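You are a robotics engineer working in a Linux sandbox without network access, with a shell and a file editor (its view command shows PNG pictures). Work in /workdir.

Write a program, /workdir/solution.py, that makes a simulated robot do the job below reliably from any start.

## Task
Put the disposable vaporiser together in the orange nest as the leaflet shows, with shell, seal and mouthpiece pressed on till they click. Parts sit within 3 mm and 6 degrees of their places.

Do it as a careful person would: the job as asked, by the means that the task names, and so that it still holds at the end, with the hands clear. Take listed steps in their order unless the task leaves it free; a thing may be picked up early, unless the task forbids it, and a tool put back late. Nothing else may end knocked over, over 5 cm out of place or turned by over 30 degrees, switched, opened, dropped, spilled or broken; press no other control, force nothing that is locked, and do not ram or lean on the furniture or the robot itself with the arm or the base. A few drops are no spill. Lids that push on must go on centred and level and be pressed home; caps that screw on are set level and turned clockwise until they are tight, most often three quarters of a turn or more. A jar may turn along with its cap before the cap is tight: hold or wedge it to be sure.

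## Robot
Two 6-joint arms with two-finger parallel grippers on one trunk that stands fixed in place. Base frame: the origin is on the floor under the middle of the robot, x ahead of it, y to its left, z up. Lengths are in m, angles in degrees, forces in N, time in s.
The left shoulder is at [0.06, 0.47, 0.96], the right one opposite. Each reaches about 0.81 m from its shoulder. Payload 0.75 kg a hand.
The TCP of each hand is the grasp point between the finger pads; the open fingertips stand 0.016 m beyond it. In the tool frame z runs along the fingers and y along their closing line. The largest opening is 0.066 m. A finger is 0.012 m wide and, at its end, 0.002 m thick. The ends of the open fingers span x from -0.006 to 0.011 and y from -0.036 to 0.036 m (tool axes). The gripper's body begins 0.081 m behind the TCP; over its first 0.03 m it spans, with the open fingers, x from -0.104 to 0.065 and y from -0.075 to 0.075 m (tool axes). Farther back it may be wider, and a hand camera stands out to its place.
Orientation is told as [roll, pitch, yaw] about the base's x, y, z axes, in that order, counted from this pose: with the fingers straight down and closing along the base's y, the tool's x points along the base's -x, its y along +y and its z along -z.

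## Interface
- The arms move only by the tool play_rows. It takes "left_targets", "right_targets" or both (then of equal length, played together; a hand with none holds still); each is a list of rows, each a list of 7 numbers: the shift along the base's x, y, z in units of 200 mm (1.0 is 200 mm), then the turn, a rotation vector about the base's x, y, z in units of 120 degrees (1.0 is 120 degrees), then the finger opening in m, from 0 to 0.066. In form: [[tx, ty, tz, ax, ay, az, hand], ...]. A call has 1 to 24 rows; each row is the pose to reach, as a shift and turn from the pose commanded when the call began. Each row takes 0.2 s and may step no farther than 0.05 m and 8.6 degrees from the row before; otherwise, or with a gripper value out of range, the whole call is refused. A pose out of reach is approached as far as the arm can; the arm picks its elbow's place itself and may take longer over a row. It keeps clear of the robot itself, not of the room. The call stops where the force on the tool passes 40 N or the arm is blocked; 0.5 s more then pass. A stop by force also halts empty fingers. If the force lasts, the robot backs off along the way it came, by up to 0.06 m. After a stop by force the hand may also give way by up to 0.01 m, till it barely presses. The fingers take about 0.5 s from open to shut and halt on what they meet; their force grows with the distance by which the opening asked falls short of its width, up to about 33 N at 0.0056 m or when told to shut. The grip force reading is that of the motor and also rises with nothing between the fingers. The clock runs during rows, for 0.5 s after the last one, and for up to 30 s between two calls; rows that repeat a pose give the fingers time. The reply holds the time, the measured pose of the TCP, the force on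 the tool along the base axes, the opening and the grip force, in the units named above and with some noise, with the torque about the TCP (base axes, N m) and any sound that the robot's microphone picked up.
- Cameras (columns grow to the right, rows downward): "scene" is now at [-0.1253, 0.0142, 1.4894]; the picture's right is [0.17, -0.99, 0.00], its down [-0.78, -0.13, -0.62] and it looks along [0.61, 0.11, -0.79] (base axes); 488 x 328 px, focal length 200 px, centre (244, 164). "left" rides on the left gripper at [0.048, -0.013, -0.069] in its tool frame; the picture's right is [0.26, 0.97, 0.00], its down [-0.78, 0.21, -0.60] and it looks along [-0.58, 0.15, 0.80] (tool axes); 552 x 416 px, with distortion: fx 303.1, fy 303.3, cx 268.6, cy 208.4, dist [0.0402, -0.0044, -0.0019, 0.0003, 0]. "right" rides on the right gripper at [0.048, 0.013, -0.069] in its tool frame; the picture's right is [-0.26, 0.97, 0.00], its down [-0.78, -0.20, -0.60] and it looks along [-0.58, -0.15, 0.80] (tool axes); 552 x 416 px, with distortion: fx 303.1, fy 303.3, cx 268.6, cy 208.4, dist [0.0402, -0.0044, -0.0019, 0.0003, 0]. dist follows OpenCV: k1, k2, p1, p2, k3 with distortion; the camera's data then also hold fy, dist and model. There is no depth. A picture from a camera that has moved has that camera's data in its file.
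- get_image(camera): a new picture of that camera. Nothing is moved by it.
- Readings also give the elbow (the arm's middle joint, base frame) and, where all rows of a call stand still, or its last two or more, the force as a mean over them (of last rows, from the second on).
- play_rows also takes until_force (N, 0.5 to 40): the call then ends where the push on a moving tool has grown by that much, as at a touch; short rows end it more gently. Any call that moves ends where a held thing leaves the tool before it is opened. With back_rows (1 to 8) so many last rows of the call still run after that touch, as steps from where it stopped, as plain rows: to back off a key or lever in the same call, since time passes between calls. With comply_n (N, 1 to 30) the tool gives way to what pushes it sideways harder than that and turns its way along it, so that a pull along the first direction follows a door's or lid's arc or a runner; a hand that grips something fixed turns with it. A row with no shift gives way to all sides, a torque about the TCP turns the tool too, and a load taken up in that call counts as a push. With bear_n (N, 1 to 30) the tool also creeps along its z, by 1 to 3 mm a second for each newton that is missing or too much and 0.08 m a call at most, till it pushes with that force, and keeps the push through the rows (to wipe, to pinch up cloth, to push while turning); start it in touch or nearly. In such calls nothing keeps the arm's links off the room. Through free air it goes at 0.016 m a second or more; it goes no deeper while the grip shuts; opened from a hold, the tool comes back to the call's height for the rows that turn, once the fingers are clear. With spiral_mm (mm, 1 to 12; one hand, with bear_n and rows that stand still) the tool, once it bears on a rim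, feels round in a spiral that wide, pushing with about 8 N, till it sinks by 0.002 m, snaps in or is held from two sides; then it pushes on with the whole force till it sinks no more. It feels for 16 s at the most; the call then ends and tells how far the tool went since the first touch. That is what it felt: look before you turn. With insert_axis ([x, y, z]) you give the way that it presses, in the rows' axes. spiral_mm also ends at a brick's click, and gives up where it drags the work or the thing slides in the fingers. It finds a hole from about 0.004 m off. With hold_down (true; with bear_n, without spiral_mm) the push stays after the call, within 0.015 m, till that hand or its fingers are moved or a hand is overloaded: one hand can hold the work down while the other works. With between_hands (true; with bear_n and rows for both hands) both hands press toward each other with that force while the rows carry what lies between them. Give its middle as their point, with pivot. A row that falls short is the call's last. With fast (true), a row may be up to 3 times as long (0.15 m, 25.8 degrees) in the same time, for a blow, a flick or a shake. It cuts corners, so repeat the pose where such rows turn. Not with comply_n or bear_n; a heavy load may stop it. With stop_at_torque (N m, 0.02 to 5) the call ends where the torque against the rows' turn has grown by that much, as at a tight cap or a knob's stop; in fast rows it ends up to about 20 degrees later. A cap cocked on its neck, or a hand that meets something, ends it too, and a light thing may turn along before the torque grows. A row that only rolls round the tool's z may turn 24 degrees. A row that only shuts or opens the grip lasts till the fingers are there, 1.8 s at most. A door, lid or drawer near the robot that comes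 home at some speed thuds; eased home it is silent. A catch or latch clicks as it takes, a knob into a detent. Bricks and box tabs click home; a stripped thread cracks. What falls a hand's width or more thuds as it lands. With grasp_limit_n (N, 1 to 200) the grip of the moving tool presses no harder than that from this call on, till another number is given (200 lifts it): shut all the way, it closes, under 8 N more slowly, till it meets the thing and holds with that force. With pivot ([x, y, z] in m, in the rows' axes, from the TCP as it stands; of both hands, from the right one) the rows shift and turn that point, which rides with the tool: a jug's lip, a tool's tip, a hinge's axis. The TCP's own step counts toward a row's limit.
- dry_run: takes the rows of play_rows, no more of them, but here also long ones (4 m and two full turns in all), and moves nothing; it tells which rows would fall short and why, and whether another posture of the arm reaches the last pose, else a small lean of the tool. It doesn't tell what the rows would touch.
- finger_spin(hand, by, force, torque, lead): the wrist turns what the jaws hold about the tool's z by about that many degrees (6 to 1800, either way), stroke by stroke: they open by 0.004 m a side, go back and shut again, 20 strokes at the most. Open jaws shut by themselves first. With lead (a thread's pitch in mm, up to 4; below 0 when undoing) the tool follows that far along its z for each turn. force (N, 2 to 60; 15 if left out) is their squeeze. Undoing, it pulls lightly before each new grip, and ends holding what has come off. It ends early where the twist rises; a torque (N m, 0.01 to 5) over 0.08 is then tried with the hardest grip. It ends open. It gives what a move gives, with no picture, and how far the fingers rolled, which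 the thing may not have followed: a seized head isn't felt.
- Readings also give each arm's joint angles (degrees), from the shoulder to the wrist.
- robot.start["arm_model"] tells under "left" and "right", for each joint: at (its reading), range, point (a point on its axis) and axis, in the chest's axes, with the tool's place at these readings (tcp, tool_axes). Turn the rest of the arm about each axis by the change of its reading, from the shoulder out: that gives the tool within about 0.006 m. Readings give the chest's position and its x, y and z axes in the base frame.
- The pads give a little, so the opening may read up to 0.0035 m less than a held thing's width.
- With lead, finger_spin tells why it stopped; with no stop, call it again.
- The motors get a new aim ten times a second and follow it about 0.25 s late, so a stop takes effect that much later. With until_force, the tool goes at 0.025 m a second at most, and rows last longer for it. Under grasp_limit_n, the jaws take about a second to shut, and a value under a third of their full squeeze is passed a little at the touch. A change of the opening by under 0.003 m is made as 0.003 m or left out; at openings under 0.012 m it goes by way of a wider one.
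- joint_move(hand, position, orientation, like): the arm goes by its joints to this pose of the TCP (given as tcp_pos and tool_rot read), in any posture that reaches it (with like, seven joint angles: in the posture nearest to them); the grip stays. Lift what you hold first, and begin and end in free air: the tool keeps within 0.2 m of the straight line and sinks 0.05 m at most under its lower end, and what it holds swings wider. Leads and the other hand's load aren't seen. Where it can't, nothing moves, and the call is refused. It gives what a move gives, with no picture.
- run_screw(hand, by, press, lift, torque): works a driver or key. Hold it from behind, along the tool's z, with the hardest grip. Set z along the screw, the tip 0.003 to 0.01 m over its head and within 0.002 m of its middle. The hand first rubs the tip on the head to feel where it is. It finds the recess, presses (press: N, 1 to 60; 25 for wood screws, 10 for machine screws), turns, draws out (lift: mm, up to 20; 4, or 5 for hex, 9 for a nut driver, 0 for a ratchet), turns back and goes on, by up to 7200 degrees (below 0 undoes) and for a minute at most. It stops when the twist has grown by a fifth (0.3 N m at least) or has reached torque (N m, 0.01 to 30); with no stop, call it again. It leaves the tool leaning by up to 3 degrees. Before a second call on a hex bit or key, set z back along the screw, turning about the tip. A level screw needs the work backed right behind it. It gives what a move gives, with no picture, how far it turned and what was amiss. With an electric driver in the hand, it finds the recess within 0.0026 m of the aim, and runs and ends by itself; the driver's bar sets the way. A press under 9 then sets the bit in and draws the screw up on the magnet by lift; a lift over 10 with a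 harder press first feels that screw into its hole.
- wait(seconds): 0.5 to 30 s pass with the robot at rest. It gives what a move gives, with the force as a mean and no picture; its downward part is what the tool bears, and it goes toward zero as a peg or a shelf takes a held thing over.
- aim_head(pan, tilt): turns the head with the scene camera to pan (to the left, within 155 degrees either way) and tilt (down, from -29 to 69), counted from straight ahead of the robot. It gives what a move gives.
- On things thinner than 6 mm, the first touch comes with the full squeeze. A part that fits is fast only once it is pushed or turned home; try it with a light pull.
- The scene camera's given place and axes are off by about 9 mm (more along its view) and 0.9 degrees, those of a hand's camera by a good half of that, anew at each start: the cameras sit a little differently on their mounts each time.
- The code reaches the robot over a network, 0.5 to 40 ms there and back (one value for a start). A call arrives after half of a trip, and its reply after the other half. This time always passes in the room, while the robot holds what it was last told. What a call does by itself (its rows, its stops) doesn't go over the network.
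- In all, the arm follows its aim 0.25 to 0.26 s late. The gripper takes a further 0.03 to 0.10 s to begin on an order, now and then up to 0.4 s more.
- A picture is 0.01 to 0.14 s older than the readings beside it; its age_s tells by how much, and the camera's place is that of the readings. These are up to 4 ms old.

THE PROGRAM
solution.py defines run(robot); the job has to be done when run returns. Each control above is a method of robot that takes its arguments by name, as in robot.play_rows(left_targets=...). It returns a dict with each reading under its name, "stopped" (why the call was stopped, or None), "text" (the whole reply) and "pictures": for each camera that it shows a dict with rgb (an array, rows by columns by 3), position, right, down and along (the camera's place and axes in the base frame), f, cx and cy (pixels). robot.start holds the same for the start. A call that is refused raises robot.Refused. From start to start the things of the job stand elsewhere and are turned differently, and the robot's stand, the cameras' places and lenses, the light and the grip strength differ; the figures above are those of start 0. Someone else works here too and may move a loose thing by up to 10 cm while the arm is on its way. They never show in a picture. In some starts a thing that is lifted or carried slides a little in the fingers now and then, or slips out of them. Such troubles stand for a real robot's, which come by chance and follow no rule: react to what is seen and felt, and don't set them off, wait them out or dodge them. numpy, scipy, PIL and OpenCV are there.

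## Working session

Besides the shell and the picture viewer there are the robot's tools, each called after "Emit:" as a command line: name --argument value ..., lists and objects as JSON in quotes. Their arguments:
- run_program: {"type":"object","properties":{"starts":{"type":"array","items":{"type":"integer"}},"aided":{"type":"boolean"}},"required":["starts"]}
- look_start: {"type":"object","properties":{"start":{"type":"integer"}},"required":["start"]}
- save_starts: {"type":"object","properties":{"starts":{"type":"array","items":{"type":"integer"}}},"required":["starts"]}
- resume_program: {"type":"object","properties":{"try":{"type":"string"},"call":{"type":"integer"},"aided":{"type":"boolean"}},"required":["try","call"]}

Start 0 reads:
clock: 0.0
left_tcp_pos: [0.3032, 0.184, 1.0998]
left_tool_rot: [0.5, 0.4, -0.1]
left_wrist_force: [0.0, 0.1, 0.9]
left_ft_torque: [0.03, 0.01, 0.0]
left_finger_gap: 0.0659
left_gripper_force: 0.1
left_joint angles: [49.6, 4.1, 0.0, 77.4, 0.0, 99.2, 49.5]
left_elbow: [0.1119, 0.4079, 1.2551]
right_tcp_pos: [0.2795, -0.0769, 1.0663]
right_tool_rot: [-0.6, 0.4, 0.0]
right_wrist_force: [-0.2, 0.1, -0.1]
right_ft_torque: [-0.03, -0.01, 0.03]
right_finger_gap: 0.0659
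right_gripper_force: 0.1
right_joint angles: [60.8, 19.5, 0.0, 62.3, 0.1, 99.0, 60.7]
right_elbow: [0.1361, -0.3339, 1.223]
chest position: [-0.0001, 0.0001, 0.9601]
chest axes: [[1.0, -0.0002, 0.0], [0.0002, 1.0, 0.0], [0.0, 0.0, 1.0]]
head pan, tilt: [9.9, 52.0]
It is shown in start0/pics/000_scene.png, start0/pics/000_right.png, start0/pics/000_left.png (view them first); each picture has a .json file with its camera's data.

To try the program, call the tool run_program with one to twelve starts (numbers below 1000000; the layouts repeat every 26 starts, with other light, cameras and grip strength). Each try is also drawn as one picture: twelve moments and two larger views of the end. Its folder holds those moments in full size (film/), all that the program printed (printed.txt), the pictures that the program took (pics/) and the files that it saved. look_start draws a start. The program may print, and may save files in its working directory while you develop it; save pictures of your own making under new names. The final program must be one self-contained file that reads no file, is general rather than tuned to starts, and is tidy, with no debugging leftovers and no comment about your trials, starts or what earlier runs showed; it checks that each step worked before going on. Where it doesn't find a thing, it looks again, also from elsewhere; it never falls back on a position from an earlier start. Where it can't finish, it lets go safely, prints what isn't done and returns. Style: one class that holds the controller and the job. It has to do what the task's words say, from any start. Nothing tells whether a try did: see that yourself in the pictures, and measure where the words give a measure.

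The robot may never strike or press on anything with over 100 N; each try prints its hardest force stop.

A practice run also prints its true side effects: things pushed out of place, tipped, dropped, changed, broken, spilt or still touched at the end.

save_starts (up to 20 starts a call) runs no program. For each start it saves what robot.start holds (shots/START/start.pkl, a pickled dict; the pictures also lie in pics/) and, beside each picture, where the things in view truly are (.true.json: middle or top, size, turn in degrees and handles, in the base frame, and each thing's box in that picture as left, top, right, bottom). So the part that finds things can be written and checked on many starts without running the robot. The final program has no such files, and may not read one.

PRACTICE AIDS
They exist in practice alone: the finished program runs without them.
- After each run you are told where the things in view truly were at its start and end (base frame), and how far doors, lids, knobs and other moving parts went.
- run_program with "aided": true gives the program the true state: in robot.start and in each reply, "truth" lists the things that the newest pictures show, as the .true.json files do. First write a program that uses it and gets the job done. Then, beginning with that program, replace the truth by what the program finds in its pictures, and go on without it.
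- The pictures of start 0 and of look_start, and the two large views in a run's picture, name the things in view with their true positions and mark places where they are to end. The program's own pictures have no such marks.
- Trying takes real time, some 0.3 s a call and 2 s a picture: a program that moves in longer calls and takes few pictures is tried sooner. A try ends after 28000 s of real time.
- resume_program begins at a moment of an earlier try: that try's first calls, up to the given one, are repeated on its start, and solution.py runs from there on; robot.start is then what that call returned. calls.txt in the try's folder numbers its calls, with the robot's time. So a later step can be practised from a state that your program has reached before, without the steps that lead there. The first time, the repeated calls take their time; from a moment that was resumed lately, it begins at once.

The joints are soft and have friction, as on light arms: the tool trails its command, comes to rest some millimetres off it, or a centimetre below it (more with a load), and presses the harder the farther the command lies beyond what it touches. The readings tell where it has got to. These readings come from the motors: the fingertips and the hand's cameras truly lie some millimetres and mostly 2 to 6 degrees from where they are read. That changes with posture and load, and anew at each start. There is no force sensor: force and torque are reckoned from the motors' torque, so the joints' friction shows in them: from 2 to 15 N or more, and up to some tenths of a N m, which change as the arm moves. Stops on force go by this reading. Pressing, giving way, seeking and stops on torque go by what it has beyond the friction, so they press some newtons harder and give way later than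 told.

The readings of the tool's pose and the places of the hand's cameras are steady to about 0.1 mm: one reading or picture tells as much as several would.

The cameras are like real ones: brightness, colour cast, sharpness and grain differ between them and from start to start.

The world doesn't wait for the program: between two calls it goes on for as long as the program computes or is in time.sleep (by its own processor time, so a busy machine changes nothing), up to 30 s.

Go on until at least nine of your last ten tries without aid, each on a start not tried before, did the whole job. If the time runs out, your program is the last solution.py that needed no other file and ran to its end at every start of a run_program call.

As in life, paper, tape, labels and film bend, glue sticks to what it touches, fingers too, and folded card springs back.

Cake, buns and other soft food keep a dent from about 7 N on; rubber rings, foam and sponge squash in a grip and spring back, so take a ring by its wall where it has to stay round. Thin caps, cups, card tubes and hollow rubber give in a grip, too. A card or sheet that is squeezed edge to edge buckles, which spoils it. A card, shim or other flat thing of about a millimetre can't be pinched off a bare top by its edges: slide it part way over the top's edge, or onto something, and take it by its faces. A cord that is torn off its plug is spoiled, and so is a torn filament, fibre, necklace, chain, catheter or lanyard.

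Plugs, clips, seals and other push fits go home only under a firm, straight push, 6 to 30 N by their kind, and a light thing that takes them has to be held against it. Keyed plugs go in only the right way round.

```bash
cd /workdir; ls -laR . | head -50; cat start0/pics/*.json; nproc; free -g; python3 -c "import cv2, scipy, numpy; print(cv2.__version__, scipy.__version__, numpy.__version__)"; pip list 2>/dev/null
```

```text
.:
total 16
drwxr-xr-x  4 agent agent 4096 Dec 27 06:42 .
drwxr-xr-x 22 root  root  4096 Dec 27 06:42 ..
drwxr-xr-x  2 agent agent 4096 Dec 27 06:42 pics
drwxr-xr-x  3 agent agent 4096 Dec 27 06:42 start0

./pics:
total 8
drwxr-xr-x 2 agent agent 4096 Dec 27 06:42 .
drwxr-xr-x 4 agent agent 4096 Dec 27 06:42 ..

./start0:
total 12
drwxr-xr-x 3 agent agent 4096 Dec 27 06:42 .
drwxr-xr-x 4 agent agent 4096 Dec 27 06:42 ..
drwxr-xr-x 2 agent agent 4096 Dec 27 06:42 pics

./start0/pics:
total 940
drwxr-xr-x 2 agent agent   4096 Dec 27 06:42 .
drwxr-xr-x 3 agent agent   4096 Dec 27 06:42 ..
-rw-r--r-- 1 agent agent    275 Jan  1  1970 000_left.json
-rw-r--r-- 1 agent agent 342161 Jan  1  1970 000_left.png
-rw-r--r-- 1 agent agent    277 Jan  1  1970 000_right.json
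-rw-r--r-- 1 agent agent 359666 Jan  1  1970 000_right.png
-rw-r--r-- 1 agent agent    198 Jan  1  1970 000_scene.json
-rw-r--r-- 1 agent agent 233911 Jan  1  1970 000_scene.png
{"position": [0.2558, 0.1706, 1.1689], "right": [-0.2545, 0.9671, 0.0088], "down": [0.78, 0.1999, 0.5929], "along": [0.5716, 0.1578, -0.8052], "f": 303.1, "cx": 268.6, "cy": 208.4, "fy": 303.3, "dist": [0.0402, -0.0044, -0.0019, 0.0003, 0], "model": "radial", "age_s": 0.042}{"position": [0.2324, -0.064, 1.1358], "right": [0.2545, 0.967, -0.0134], "down": [0.7805, -0.1972, 0.5932], "along": [0.571, -0.1615, -0.8049], "f": 303.1, "cx": 268.6, "cy": 208.4, "fy": 303.3, "dist": [0.0402, -0.0044, -0.0019, 0.0003, 0], "model": "radial", "age_s": 0.022}{"position": [-0.1253, 0.0142, 1.4894], "right": [0.171, -0.9853, 0.0], "down": [-0.7767, -0.1348, -0.6152], "along": [0.6062, 0.1052, -0.7883], "f": 199.8, "cx": 244.0, "cy": 164.0, "age_s": 0.021}2
               total        used        free      shared  buff/cache   available
Mem:               3           0           3           0           0           3
Swap:              0           0           0
4.12.0 1.16.1 2.3.5
```

View /workdir/start0/pics/000_scene.png

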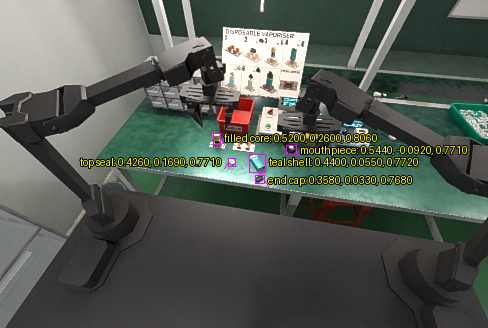

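View /workdir/start0/pics/000_right.png

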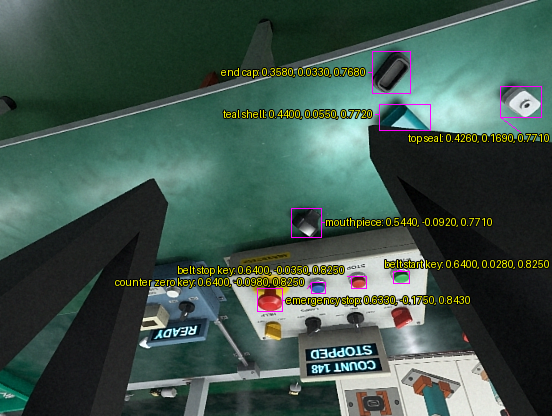

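View /workdir/start0/pics/000_left.png

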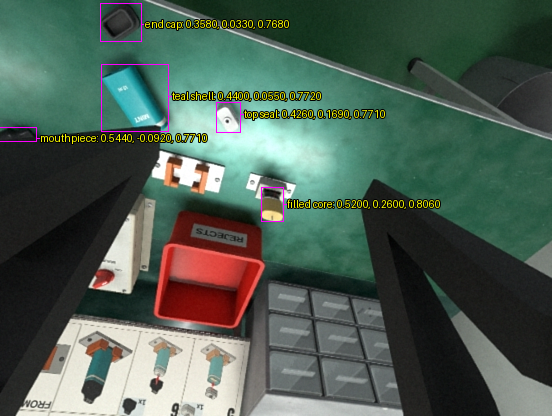

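Emit:
save_starts --starts '[0,1,2,3,4,5,6,7,8,9,10,11,12,13,14,15,16,17,18,19]'

```text
shots/0: start.pkl, pics/000_scene.true.json, pics/000_right.true.json, pics/000_left.true.json
shots/1: start.pkl, pics/000_scene.true.json, pics/000_right.true.json, pics/000_left.true.json
shots/2: start.pkl, pics/000_scene.true.json, pics/000_right.true.json, pics/000_left.true.json
shots/3: start.pkl, pics/000_scene.true.json, pics/000_right.true.json, pics/000_left.true.json
shots/4: start.pkl, pics/000_scene.true.json, pics/000_right.true.json, pics/000_left.true.json
shots/5: start.pkl, pics/000_scene.true.json, pics/000_right.true.json, pics/000_left.true.json
shots/6: start.pkl, pics/000_scene.true.json, pics/000_right.true.json, pics/000_left.true.json
shots/7: start.pkl, pics/000_scene.true.json, pics/000_right.true.json, pics/000_left.true.json
shots/8: start.pkl, pics/000_scene.true.json, pics/000_right.true.json, pics/000_left.true.json
shots/9: start.pkl, pics/000_scene.true.json, pics/000_right.true.json, pics/000_left.true.json
shots/10: start.pkl, pics/000_scene.true.json, pics/000_right.true.json, pics/000_left.true.json
shots/11: start.pkl, pics/000_scene.true.json, pics/000_right.true.json, pics/000_left.true.json
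shots/12: start.pkl, pics/000_scene.true.json, pics/000_right.true.json, pics/000_left.true.json
shots/13: start.pkl, pics/000_scene.true.json, pics/000_right.true.json, pics/000_left.true.json
shots/14: start.pkl, pics/000_scene.true.json, pics/000_right.true.json, pics/000_left.true.json
shots/15: start.pkl, pics/000_scene.true.json, pics/000_right.true.json, pics/000_left.true.json
shots/16: start.pkl, pics/000_scene.true.json, pics/000_right.true.json, pics/000_left.true.json
shots/17: start.pkl, pics/000_scene.true.json, pics/000_right.true.json, pics/000_left.true.json
shots/18: start.pkl, pics/000_scene.true.json, pics/000_right.true.json, pics/000_left.true.json
shots/19: start.pkl, pics/000_scene.true.json, pics/000_right.true.json, pics/000_left.true.json
```

Emit:
look_start --start 1

```text
clock: 0.0
left_tcp_pos: [0.3894, 0.2371, 1.0403]
left_tool_rot: [0.5, 0.5, -0.1]
left_wrist_force: [-0.1, -0.2, -0.3]
left_ft_torque: [-0.03, 0.0, -0.01]
left_finger_gap: 0.0661
left_gripper_force: 0.1
left_joint angles: [35.3, 9.0, 0.0, 82.3, -0.1, 89.4, 35.2]
left_elbow: [0.1461, 0.409, 1.247]
right_tcp_pos: [0.2716, -0.1001, 1.086]
right_tool_rot: [-0.5, 0.4, 0.1]
right_wrist_force: [0.4, -0.3, -0.5]
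right_ft_torque: [-0.01, 0.0, 0.02]
right_finger_gap: 0.0661
right_gripper_force: 0.0
right_joint angles: [60.2, 14.5, 0.0, 65.9, 0.1, 100.3, 60.1]
right_elbow: [0.1262, -0.355, 1.236]
chest position: [-0.0001, 0.0, 0.96]
chest axes: [[1.0, 0.0, 0.0], [0.0, 1.0, 0.0], [0.0, 0.0, 1.0]]
head pan, tilt: [2.4, 41.6]
pictures: runs/002_start1/pics/000_scene.png, runs/002_start1/pics/000_right.png, runs/002_start1/pics/000_left.png
```

```bash
cd /workdir; ls shots/0 shots/0/pics; for f in shots/0/pics/*.true.json; do echo $f; python3 -m json.tool --compact $f; done; python3 -c "
import pickle
d=pickle.load(open('shots/0/start.pkl','rb'))
for k,v in d.items():
    if k=='pictures':
        for c,p in v.items(): print(c,{a:(b if a!='rgb' else b.shape) for a,b in p.items()})
    else: print(k,':',v)
"
```

```text
shots/0:
pics
start.pkl

shots/0/pics:
000_left.json
000_left.png
000_left.true.json
000_right.json
000_right.png
000_right.true.json
000_scene.json
000_scene.png
000_scene.true.json
shots/0/pics/000_left.true.json
{"time_s":0.0,"things":[{"name":"end cap","centre":[0.358,0.033,0.768],"size":[0.04,0.025,0.016],"yaw":-46.0,"tilt":0,"foot_top_z":[0.76,0.776],"box":[100,3,141,41]},{"name":"filled core","centre":[0.52,0.26,0.806],"size":[0.032,0.018,0.08],"yaw":-90.0,"tilt":0,"foot_top_z":[0.766,0.846],"box":[261,187,283,221]},{"name":"teal shell","centre":[0.44,0.055,0.772],"size":[0.04,0.025,0.078],"yaw":126.0,"tilt":90,"foot_top_z":[0.76,0.785],"box":[101,64,168,131]},{"name":"top seal","centre":[0.426,0.169,0.771],"size":[0.035,0.02,0.021],"yaw":45.0,"tilt":0,"foot_top_z":[0.76,0.781],"box":[216,102,240,132]},{"name":"mouthpiece","centre":[0.544,-0.092,0.771],"size":[0.04,0.025,0.036],"yaw":-144.0,"tilt":113,"foot_top_z":[0.752,0.789],"box":[-6,127,36,141]},{"name":"emergency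 stop","centre":[0.633,-0.175,0.843],"handles":[[0.633,-0.175,0.846]],"moves":"slides","axis":[0.0,0.0,-1.0],"now":-0.0,"shut_open":[0.0,0.009]},{"name":"counter zero key","centre":[0.64,-0.098,0.825],"handles":[[0.64,-0.098,0.83]],"moves":"slides","axis":[0.0,0.0,-1.0],"now":-0.0,"shut_open":[0.0,0.005]},{"name":"belt stop key","centre":[0.64,-0.035,0.825],"handles":[[0.64,-0.035,0.83]],"moves":"slides","axis":[0.0,0.0,-1.0],"now":-0.0,"shut_open":[0.0,0.005]},{"name":"belt start key","centre":[0.64,0.028,0.825],"handles":[[0.64,0.028,0.83]],"moves":"slides","axis":[0.0,0.0,-1.0],"now":-0.0,"shut_open":[0.0,0.005]}]}
shots/0/pics/000_right.true.json
{"time_s":0.0,"things":[{"name":"end cap","centre":[0.358,0.033,0.768],"size":[0.04,0.025,0.016],"yaw":-46.0,"tilt":0,"foot_top_z":[0.76,0.776],"box":[372,51,410,93]},{"name":"filled core","centre":[0.52,0.26,0.806],"size":[0.032,0.018,0.08],"yaw":-90.0,"tilt":0,"foot_top_z":[0.766,0.846]},{"name":"teal shell","centre":[0.44,0.055,0.772],"size":[0.04,0.025,0.078],"yaw":126.0,"tilt":90,"foot_top_z":[0.76,0.785],"box":[379,104,430,130]},{"name":"top seal","centre":[0.426,0.169,0.771],"size":[0.035,0.02,0.021],"yaw":45.0,"tilt":0,"foot_top_z":[0.76,0.781],"box":[500,86,541,117]},{"name":"mouthpiece","centre":[0.544,-0.092,0.771],"size":[0.04,0.025,0.036],"yaw":-144.0,"tilt":113,"foot_top_z":[0.752,0.789],"box":[291,208,321,237]},{"name":"emergency stop","centre":[0.633,-0.175,0.843],"handles":[[0.633,-0.175,0.846]],"moves":"slides","axis":[0.0,0.0,-1.0],"now":-0.0,"shut_open":[0.0,0.009],"box":[257,288,282,311]},{"name":"counter zero key","centre":[0.64,-0.098,0.825],"handles":[[0.64,-0.098,0.83]],"moves":"slides","axis":[0.0,0.0,-1.0],"now":-0.0,"shut_open":[0.0,0.005],"box":[311,282,325,293]},{"name":"belt stop key","centre":[0.64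,-0.035,0.825],"handles":[[0.64,-0.035,0.83]],"moves":"slides","axis":[0.0,0.0,-1.0],"now":-0.0,"shut_open":[0.0,0.005],"box":[351,276,366,288]},{"name":"belt start key","centre":[0.64,0.028,0.825],"handles":[[0.64,0.028,0.83]],"moves":"slides","axis":[0.0,0.0,-1.0],"now":-0.0,"shut_open":[0.0,0.005],"box":[393,271,409,283]}]}
shots/0/pics/000_scene.true.json
{"time_s":0.0,"things":[{"name":"end cap","centre":[0.358,0.033,0.768],"size":[0.04,0.025,0.016],"yaw":-46.0,"tilt":0,"foot_top_z":[0.76,0.776],"box":[255,175,264,183]},{"name":"filled core","centre":[0.52,0.26,0.806],"size":[0.032,0.018,0.08],"yaw":-90.0,"tilt":0,"foot_top_z":[0.766,0.846],"box":[213,133,220,144]},{"name":"teal shell","centre":[0.44,0.055,0.772],"size":[0.04,0.025,0.078],"yaw":126.0,"tilt":90,"foot_top_z":[0.76,0.785],"box":[249,154,265,172]},{"name":"top seal","centre":[0.426,0.169,0.771],"size":[0.035,0.02,0.021],"yaw":45.0,"tilt":0,"foot_top_z":[0.76,0.781],"box":[228,158,235,166]},{"name":"mouthpiece","centre":[0.544,-0.092,0.771],"size":[0.04,0.025,0.036],"yaw":-144.0,"tilt":113,"foot_top_z":[0.752,0.789],"box":[286,145,296,154]},{"name":"emergency stop","centre":[0.633,-0.175,0.843],"handles":[[0.633,-0.175,0.846]],"moves":"slides","axis":[0.0,0.0,-1.0],"now":-0.0,"shut_open":[0.0,0.009]},{"name":"counter zero key","centre":[0.64,-0.098,0.825],"handles":[[0.64,-0.098,0.83]],"moves":"slides","axis":[0.0,0.0,-1.0],"now":-0.0,"shut_open":[0.0,0.005]},{"name":"belt stop key","centre":[0.64,-0.035,0.825],"handles":[[0.64,-0.035,0.83]],"moves":"slides","axis":[0.0,0.0,-1.0],"now":-0.0,"shut_open":[0.0,0.005]},{"name":"belt start key","centre":[0.64,0.028,0.825],"handles":[[0.64,0.028,0.83]],"moves":"slides","axis":[0.0,0.0,-1.0],"now":-0.0,"shut_open":[0.0,0.005]}]}
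stopped : None
text : clock: 0.0
left_tcp_pos: [0.3032, 0.184, 1.0998]
left_tool_rot: [0.5, 0.4, -0.1]
left_wrist_force: [0.0, 0.1, 0.9]
left_ft_torque: [0.03, 0.01, 0.0]
left_finger_gap: 0.0659
left_gripper_force: 0.1
left_joint angles: [49.6, 4.1, 0.0, 77.4, 0.0, 99.2, 49.5]
left_elbow: [0.1119, 0.4079, 1.2551]
right_tcp_pos: [0.2795, -0.0769, 1.0663]
right_tool_rot: [-0.6, 0.4, 0.0]
right_wrist_force: [-0.2, 0.1, -0.1]
right_ft_torque: [-0.03, -0.01, 0.03]
right_finger_gap: 0.0659
right_gripper_force: 0.1
right_joint angles: [60.8, 19.5, 0.0, 62.3, 0.1, 99.0, 60.7]
right_elbow: [0.1361, -0.3339, 1.223]
chest position: [-0.0001, 0.0001, 0.9601]
chest axes: [[1.0, -0.0002, 0.0], [0.0002, 1.0, 0.0], [0.0, 0.0, 1.0]]
head pan, tilt: [9.9, 52.0]
clock : 0.0
left_tcp_pos : [0.3032, 0.184, 1.0998]
left_tool_rot : [0.5, 0.4, -0.1]
left_wrist_force : [0.0, 0.1, 0.9]
left_ft_torque : [0.03, 0.01, 0.0]
left_finger_gap : 0.0659
left_gripper_force : 0.1
left_joint angles : [49.6, 4.1, 0.0, 77.4, 0.0, 99.2, 49.5]
left_elbow : [0.1119, 0.4079, 1.2551]
right_tcp_pos : [0.2795, -0.0769, 1.0663]
right_tool_rot : [-0.6, 0.4, 0.0]
right_wrist_force : [-0.2, 0.1, -0.1]
right_ft_torque : [-0.03, -0.01, 0.03]
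right_finger_gap : 0.0659
right_gripper_force : 0.1
right_joint angles : [60.8, 19.5, 0.0, 62.3, 0.1, 99.0, 60.7]
right_elbow : [0.1361, -0.3339, 1.223]
chest position : [-0.0001, 0.0001, 0.9601]
chest axes : [[1.0, -0.0002, 0.0], [0.0002, 1.0, 0.0], [0.0, 0.0, 1.0]]
head pan, tilt : [9.9, 52.0]
scene {'position': array([-0.1253,  0.0142,  1.4894]), 'right': array([ 0.171 , -0.9853,  0.    ]), 'down': array([-0.7767, -0.1348, -0.6152]), 'along': array([ 0.6062,  0.1052, -0.7883]), 'f': 199.8, 'cx': 244.0, 'cy': 164.0, 'age_s': 0.021, 'rgb': (328, 488, 3)}
right {'position': array([ 0.2324, -0.064 ,  1.1358]), 'right': array([ 0.2545,  0.967 , -0.0134]), 'down': array([ 0.7805, -0.1972,  0.5932]), 'along': array([ 0.571 , -0.1615, -0.8049]), 'f': 303.1, 'cx': 268.6, 'cy': 208.4, 'fy': 303.3, 'dist': array([ 0.0402, -0.0044, -0.0019,  0.0003,  0.    ]), 'model': 'radial', 'age_s': 0.022, 'rgb': (416, 552, 3)}
left {'position': array([0.2558, 0.1706, 1.1689]), 'right': array([-0.2545,  0.9671,  0.0088]), 'down': array([0.78  , 0.1999, 0.5929]), 'along': array([ 0.5716,  0.1578, -0.8052]), 'f': 303.1, 'cx': 268.6, 'cy': 208.4, 'fy': 303.3, 'dist': array([ 0.0402, -0.0044, -0.0019,  0.0003,  0.    ]), 'model': 'radial', 'age_s': 0.042, 'rgb': (416, 552, 3)}
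arm_model : {'left': {'at': [49.64, 4.09, 0.01, 77.38, 0.0, 99.19, 49.49], 'range': [[-175.0, 175.0], [-104.0, 70.0], [0.0, 0.0], [2.0, 178.0], [-175.0, 175.0], [-105.0, 126.0], [-175.0, 175.0]], 'point': [[0.06, 0.47, -0.048], [0.06, 0.47, 0.0], [0.06, 0.47, 0.0], [0.1123, 0.4084, 0.295], [0.2404, 0.2577, 0.3247], [0.3044, 0.1824, 0.3395], [0.3036, 0.1833, 0.2348]], 'axis': [[0.0, 0.0, -1.0], [0.762, 0.6476, 0.0], [0.0, 0.0, 0.0], [0.762, 0.6476, 0.0], [-0.6404, 0.7536, -0.1483], [0.762, 0.6475, -0.0001], [0.0075, -0.0087, 0.9999]], 'slides': [False, False, False, False, False, False, False], 'tcp': [0.303, 0.1841, 0.1398], 'tool_axes': [[-1.0, 0.0018, 0.0067], [0.0019, 1.0, 0.0087], [-0.0067, 0.0087, -0.9999]]}, 'right': {'at': [60.8, 19.45, 0.0, 62.32, 0.12, 98.99, 60.72], 'range': [[-175.0, 175.0], [-104.0, 70.0], [0.0, 0.0], [2.0, 178.0], [-175.0, 175.0], [-105.0, 126.0], [-175.0, 175.0]], 'point': [[0.06, -0.47, -0.0481], [0.06, -0.47, 0.0], [0.06, -0.47, 0.0], [0.1361, -0.3338, 0.263], [0.2327, -0.161, 0.2917], [0.281, -0.0746, 0.306], [0.2801, -0.0757, 0.2013]], 'axis': [[0.0, 0.0, 1.0], [-0.8729, 0.4879, 0.0], [0.0, 0.0, 0.0], [-0.8729, 0.4879, 0.0], [0.4829, 0.8639, 0.1432], [-0.873, 0.4876, 0.0021], [-0.0082, -0.0105, -0.9999]], 'slides': [False, False, False, False, False, False, False], 'tcp': [0.2794, -0.0767, 0.1063], 'tool_axes': [[-1.0, -0.0008, 0.0075], [-0.0009, 0.9999, -0.0105], [-0.0075, -0.0105, -0.9999]]}}
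```

View /workdir/runs/002_start1/pics/000_scene.png

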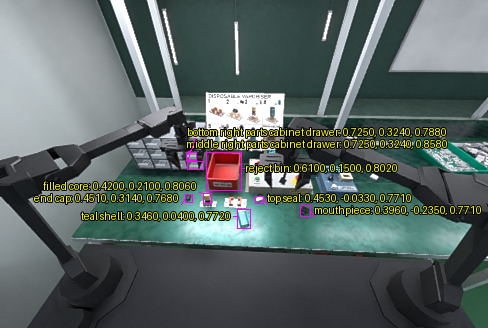

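Emit:
save_starts --starts '[20,21,22,23,24,25,26,27,28,29,30,31,32,33,34,35,36,37,38,39]'

```text
shots/20: start.pkl, pics/000_scene.true.json, pics/000_right.true.json, pics/000_left.true.json
shots/21: start.pkl, pics/000_scene.true.json, pics/000_right.true.json, pics/000_left.true.json
shots/22: start.pkl, pics/000_scene.true.json, pics/000_right.true.json, pics/000_left.true.json
shots/23: start.pkl, pics/000_scene.true.json, pics/000_right.true.json, pics/000_left.true.json
shots/24: start.pkl, pics/000_scene.true.json, pics/000_right.true.json, pics/000_left.true.json
shots/25: start.pkl, pics/000_scene.true.json, pics/000_right.true.json, pics/000_left.true.json
shots/26: start.pkl, pics/000_scene.true.json, pics/000_right.true.json, pics/000_left.true.json
shots/27: start.pkl, pics/000_scene.true.json, pics/000_right.true.json, pics/000_left.true.json
shots/28: start.pkl, pics/000_scene.true.json, pics/000_right.true.json, pics/000_left.true.json
shots/29: start.pkl, pics/000_scene.true.json, pics/000_right.true.json, pics/000_left.true.json
shots/30: start.pkl, pics/000_scene.true.json, pics/000_right.true.json, pics/000_left.true.json
shots/31: start.pkl, pics/000_scene.true.json, pics/000_right.true.json, pics/000_left.true.json
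shots/32: start.pkl, pics/000_scene.true.json, pics/000_right.true.json, pics/000_left.true.json
shots/33: start.pkl, pics/000_scene.true.json, pics/000_right.true.json, pics/000_left.true.json
shots/34: start.pkl, pics/000_scene.true.json, pics/000_right.true.json, pics/000_left.true.json
shots/35: start.pkl, pics/000_scene.true.json, pics/000_right.true.json, pics/000_left.true.json
shots/36: start.pkl, pics/000_scene.true.json, pics/000_right.true.json, pics/000_left.true.json
shots/37: start.pkl, pics/000_scene.true.json, pics/000_right.true.json, pics/000_left.true.json
shots/38: start.pkl, pics/000_scene.true.json, pics/000_right.true.json, pics/000_left.true.json
shots/39: start.pkl, pics/000_scene.true.json, pics/000_right.true.json, pics/000_left.true.json
```

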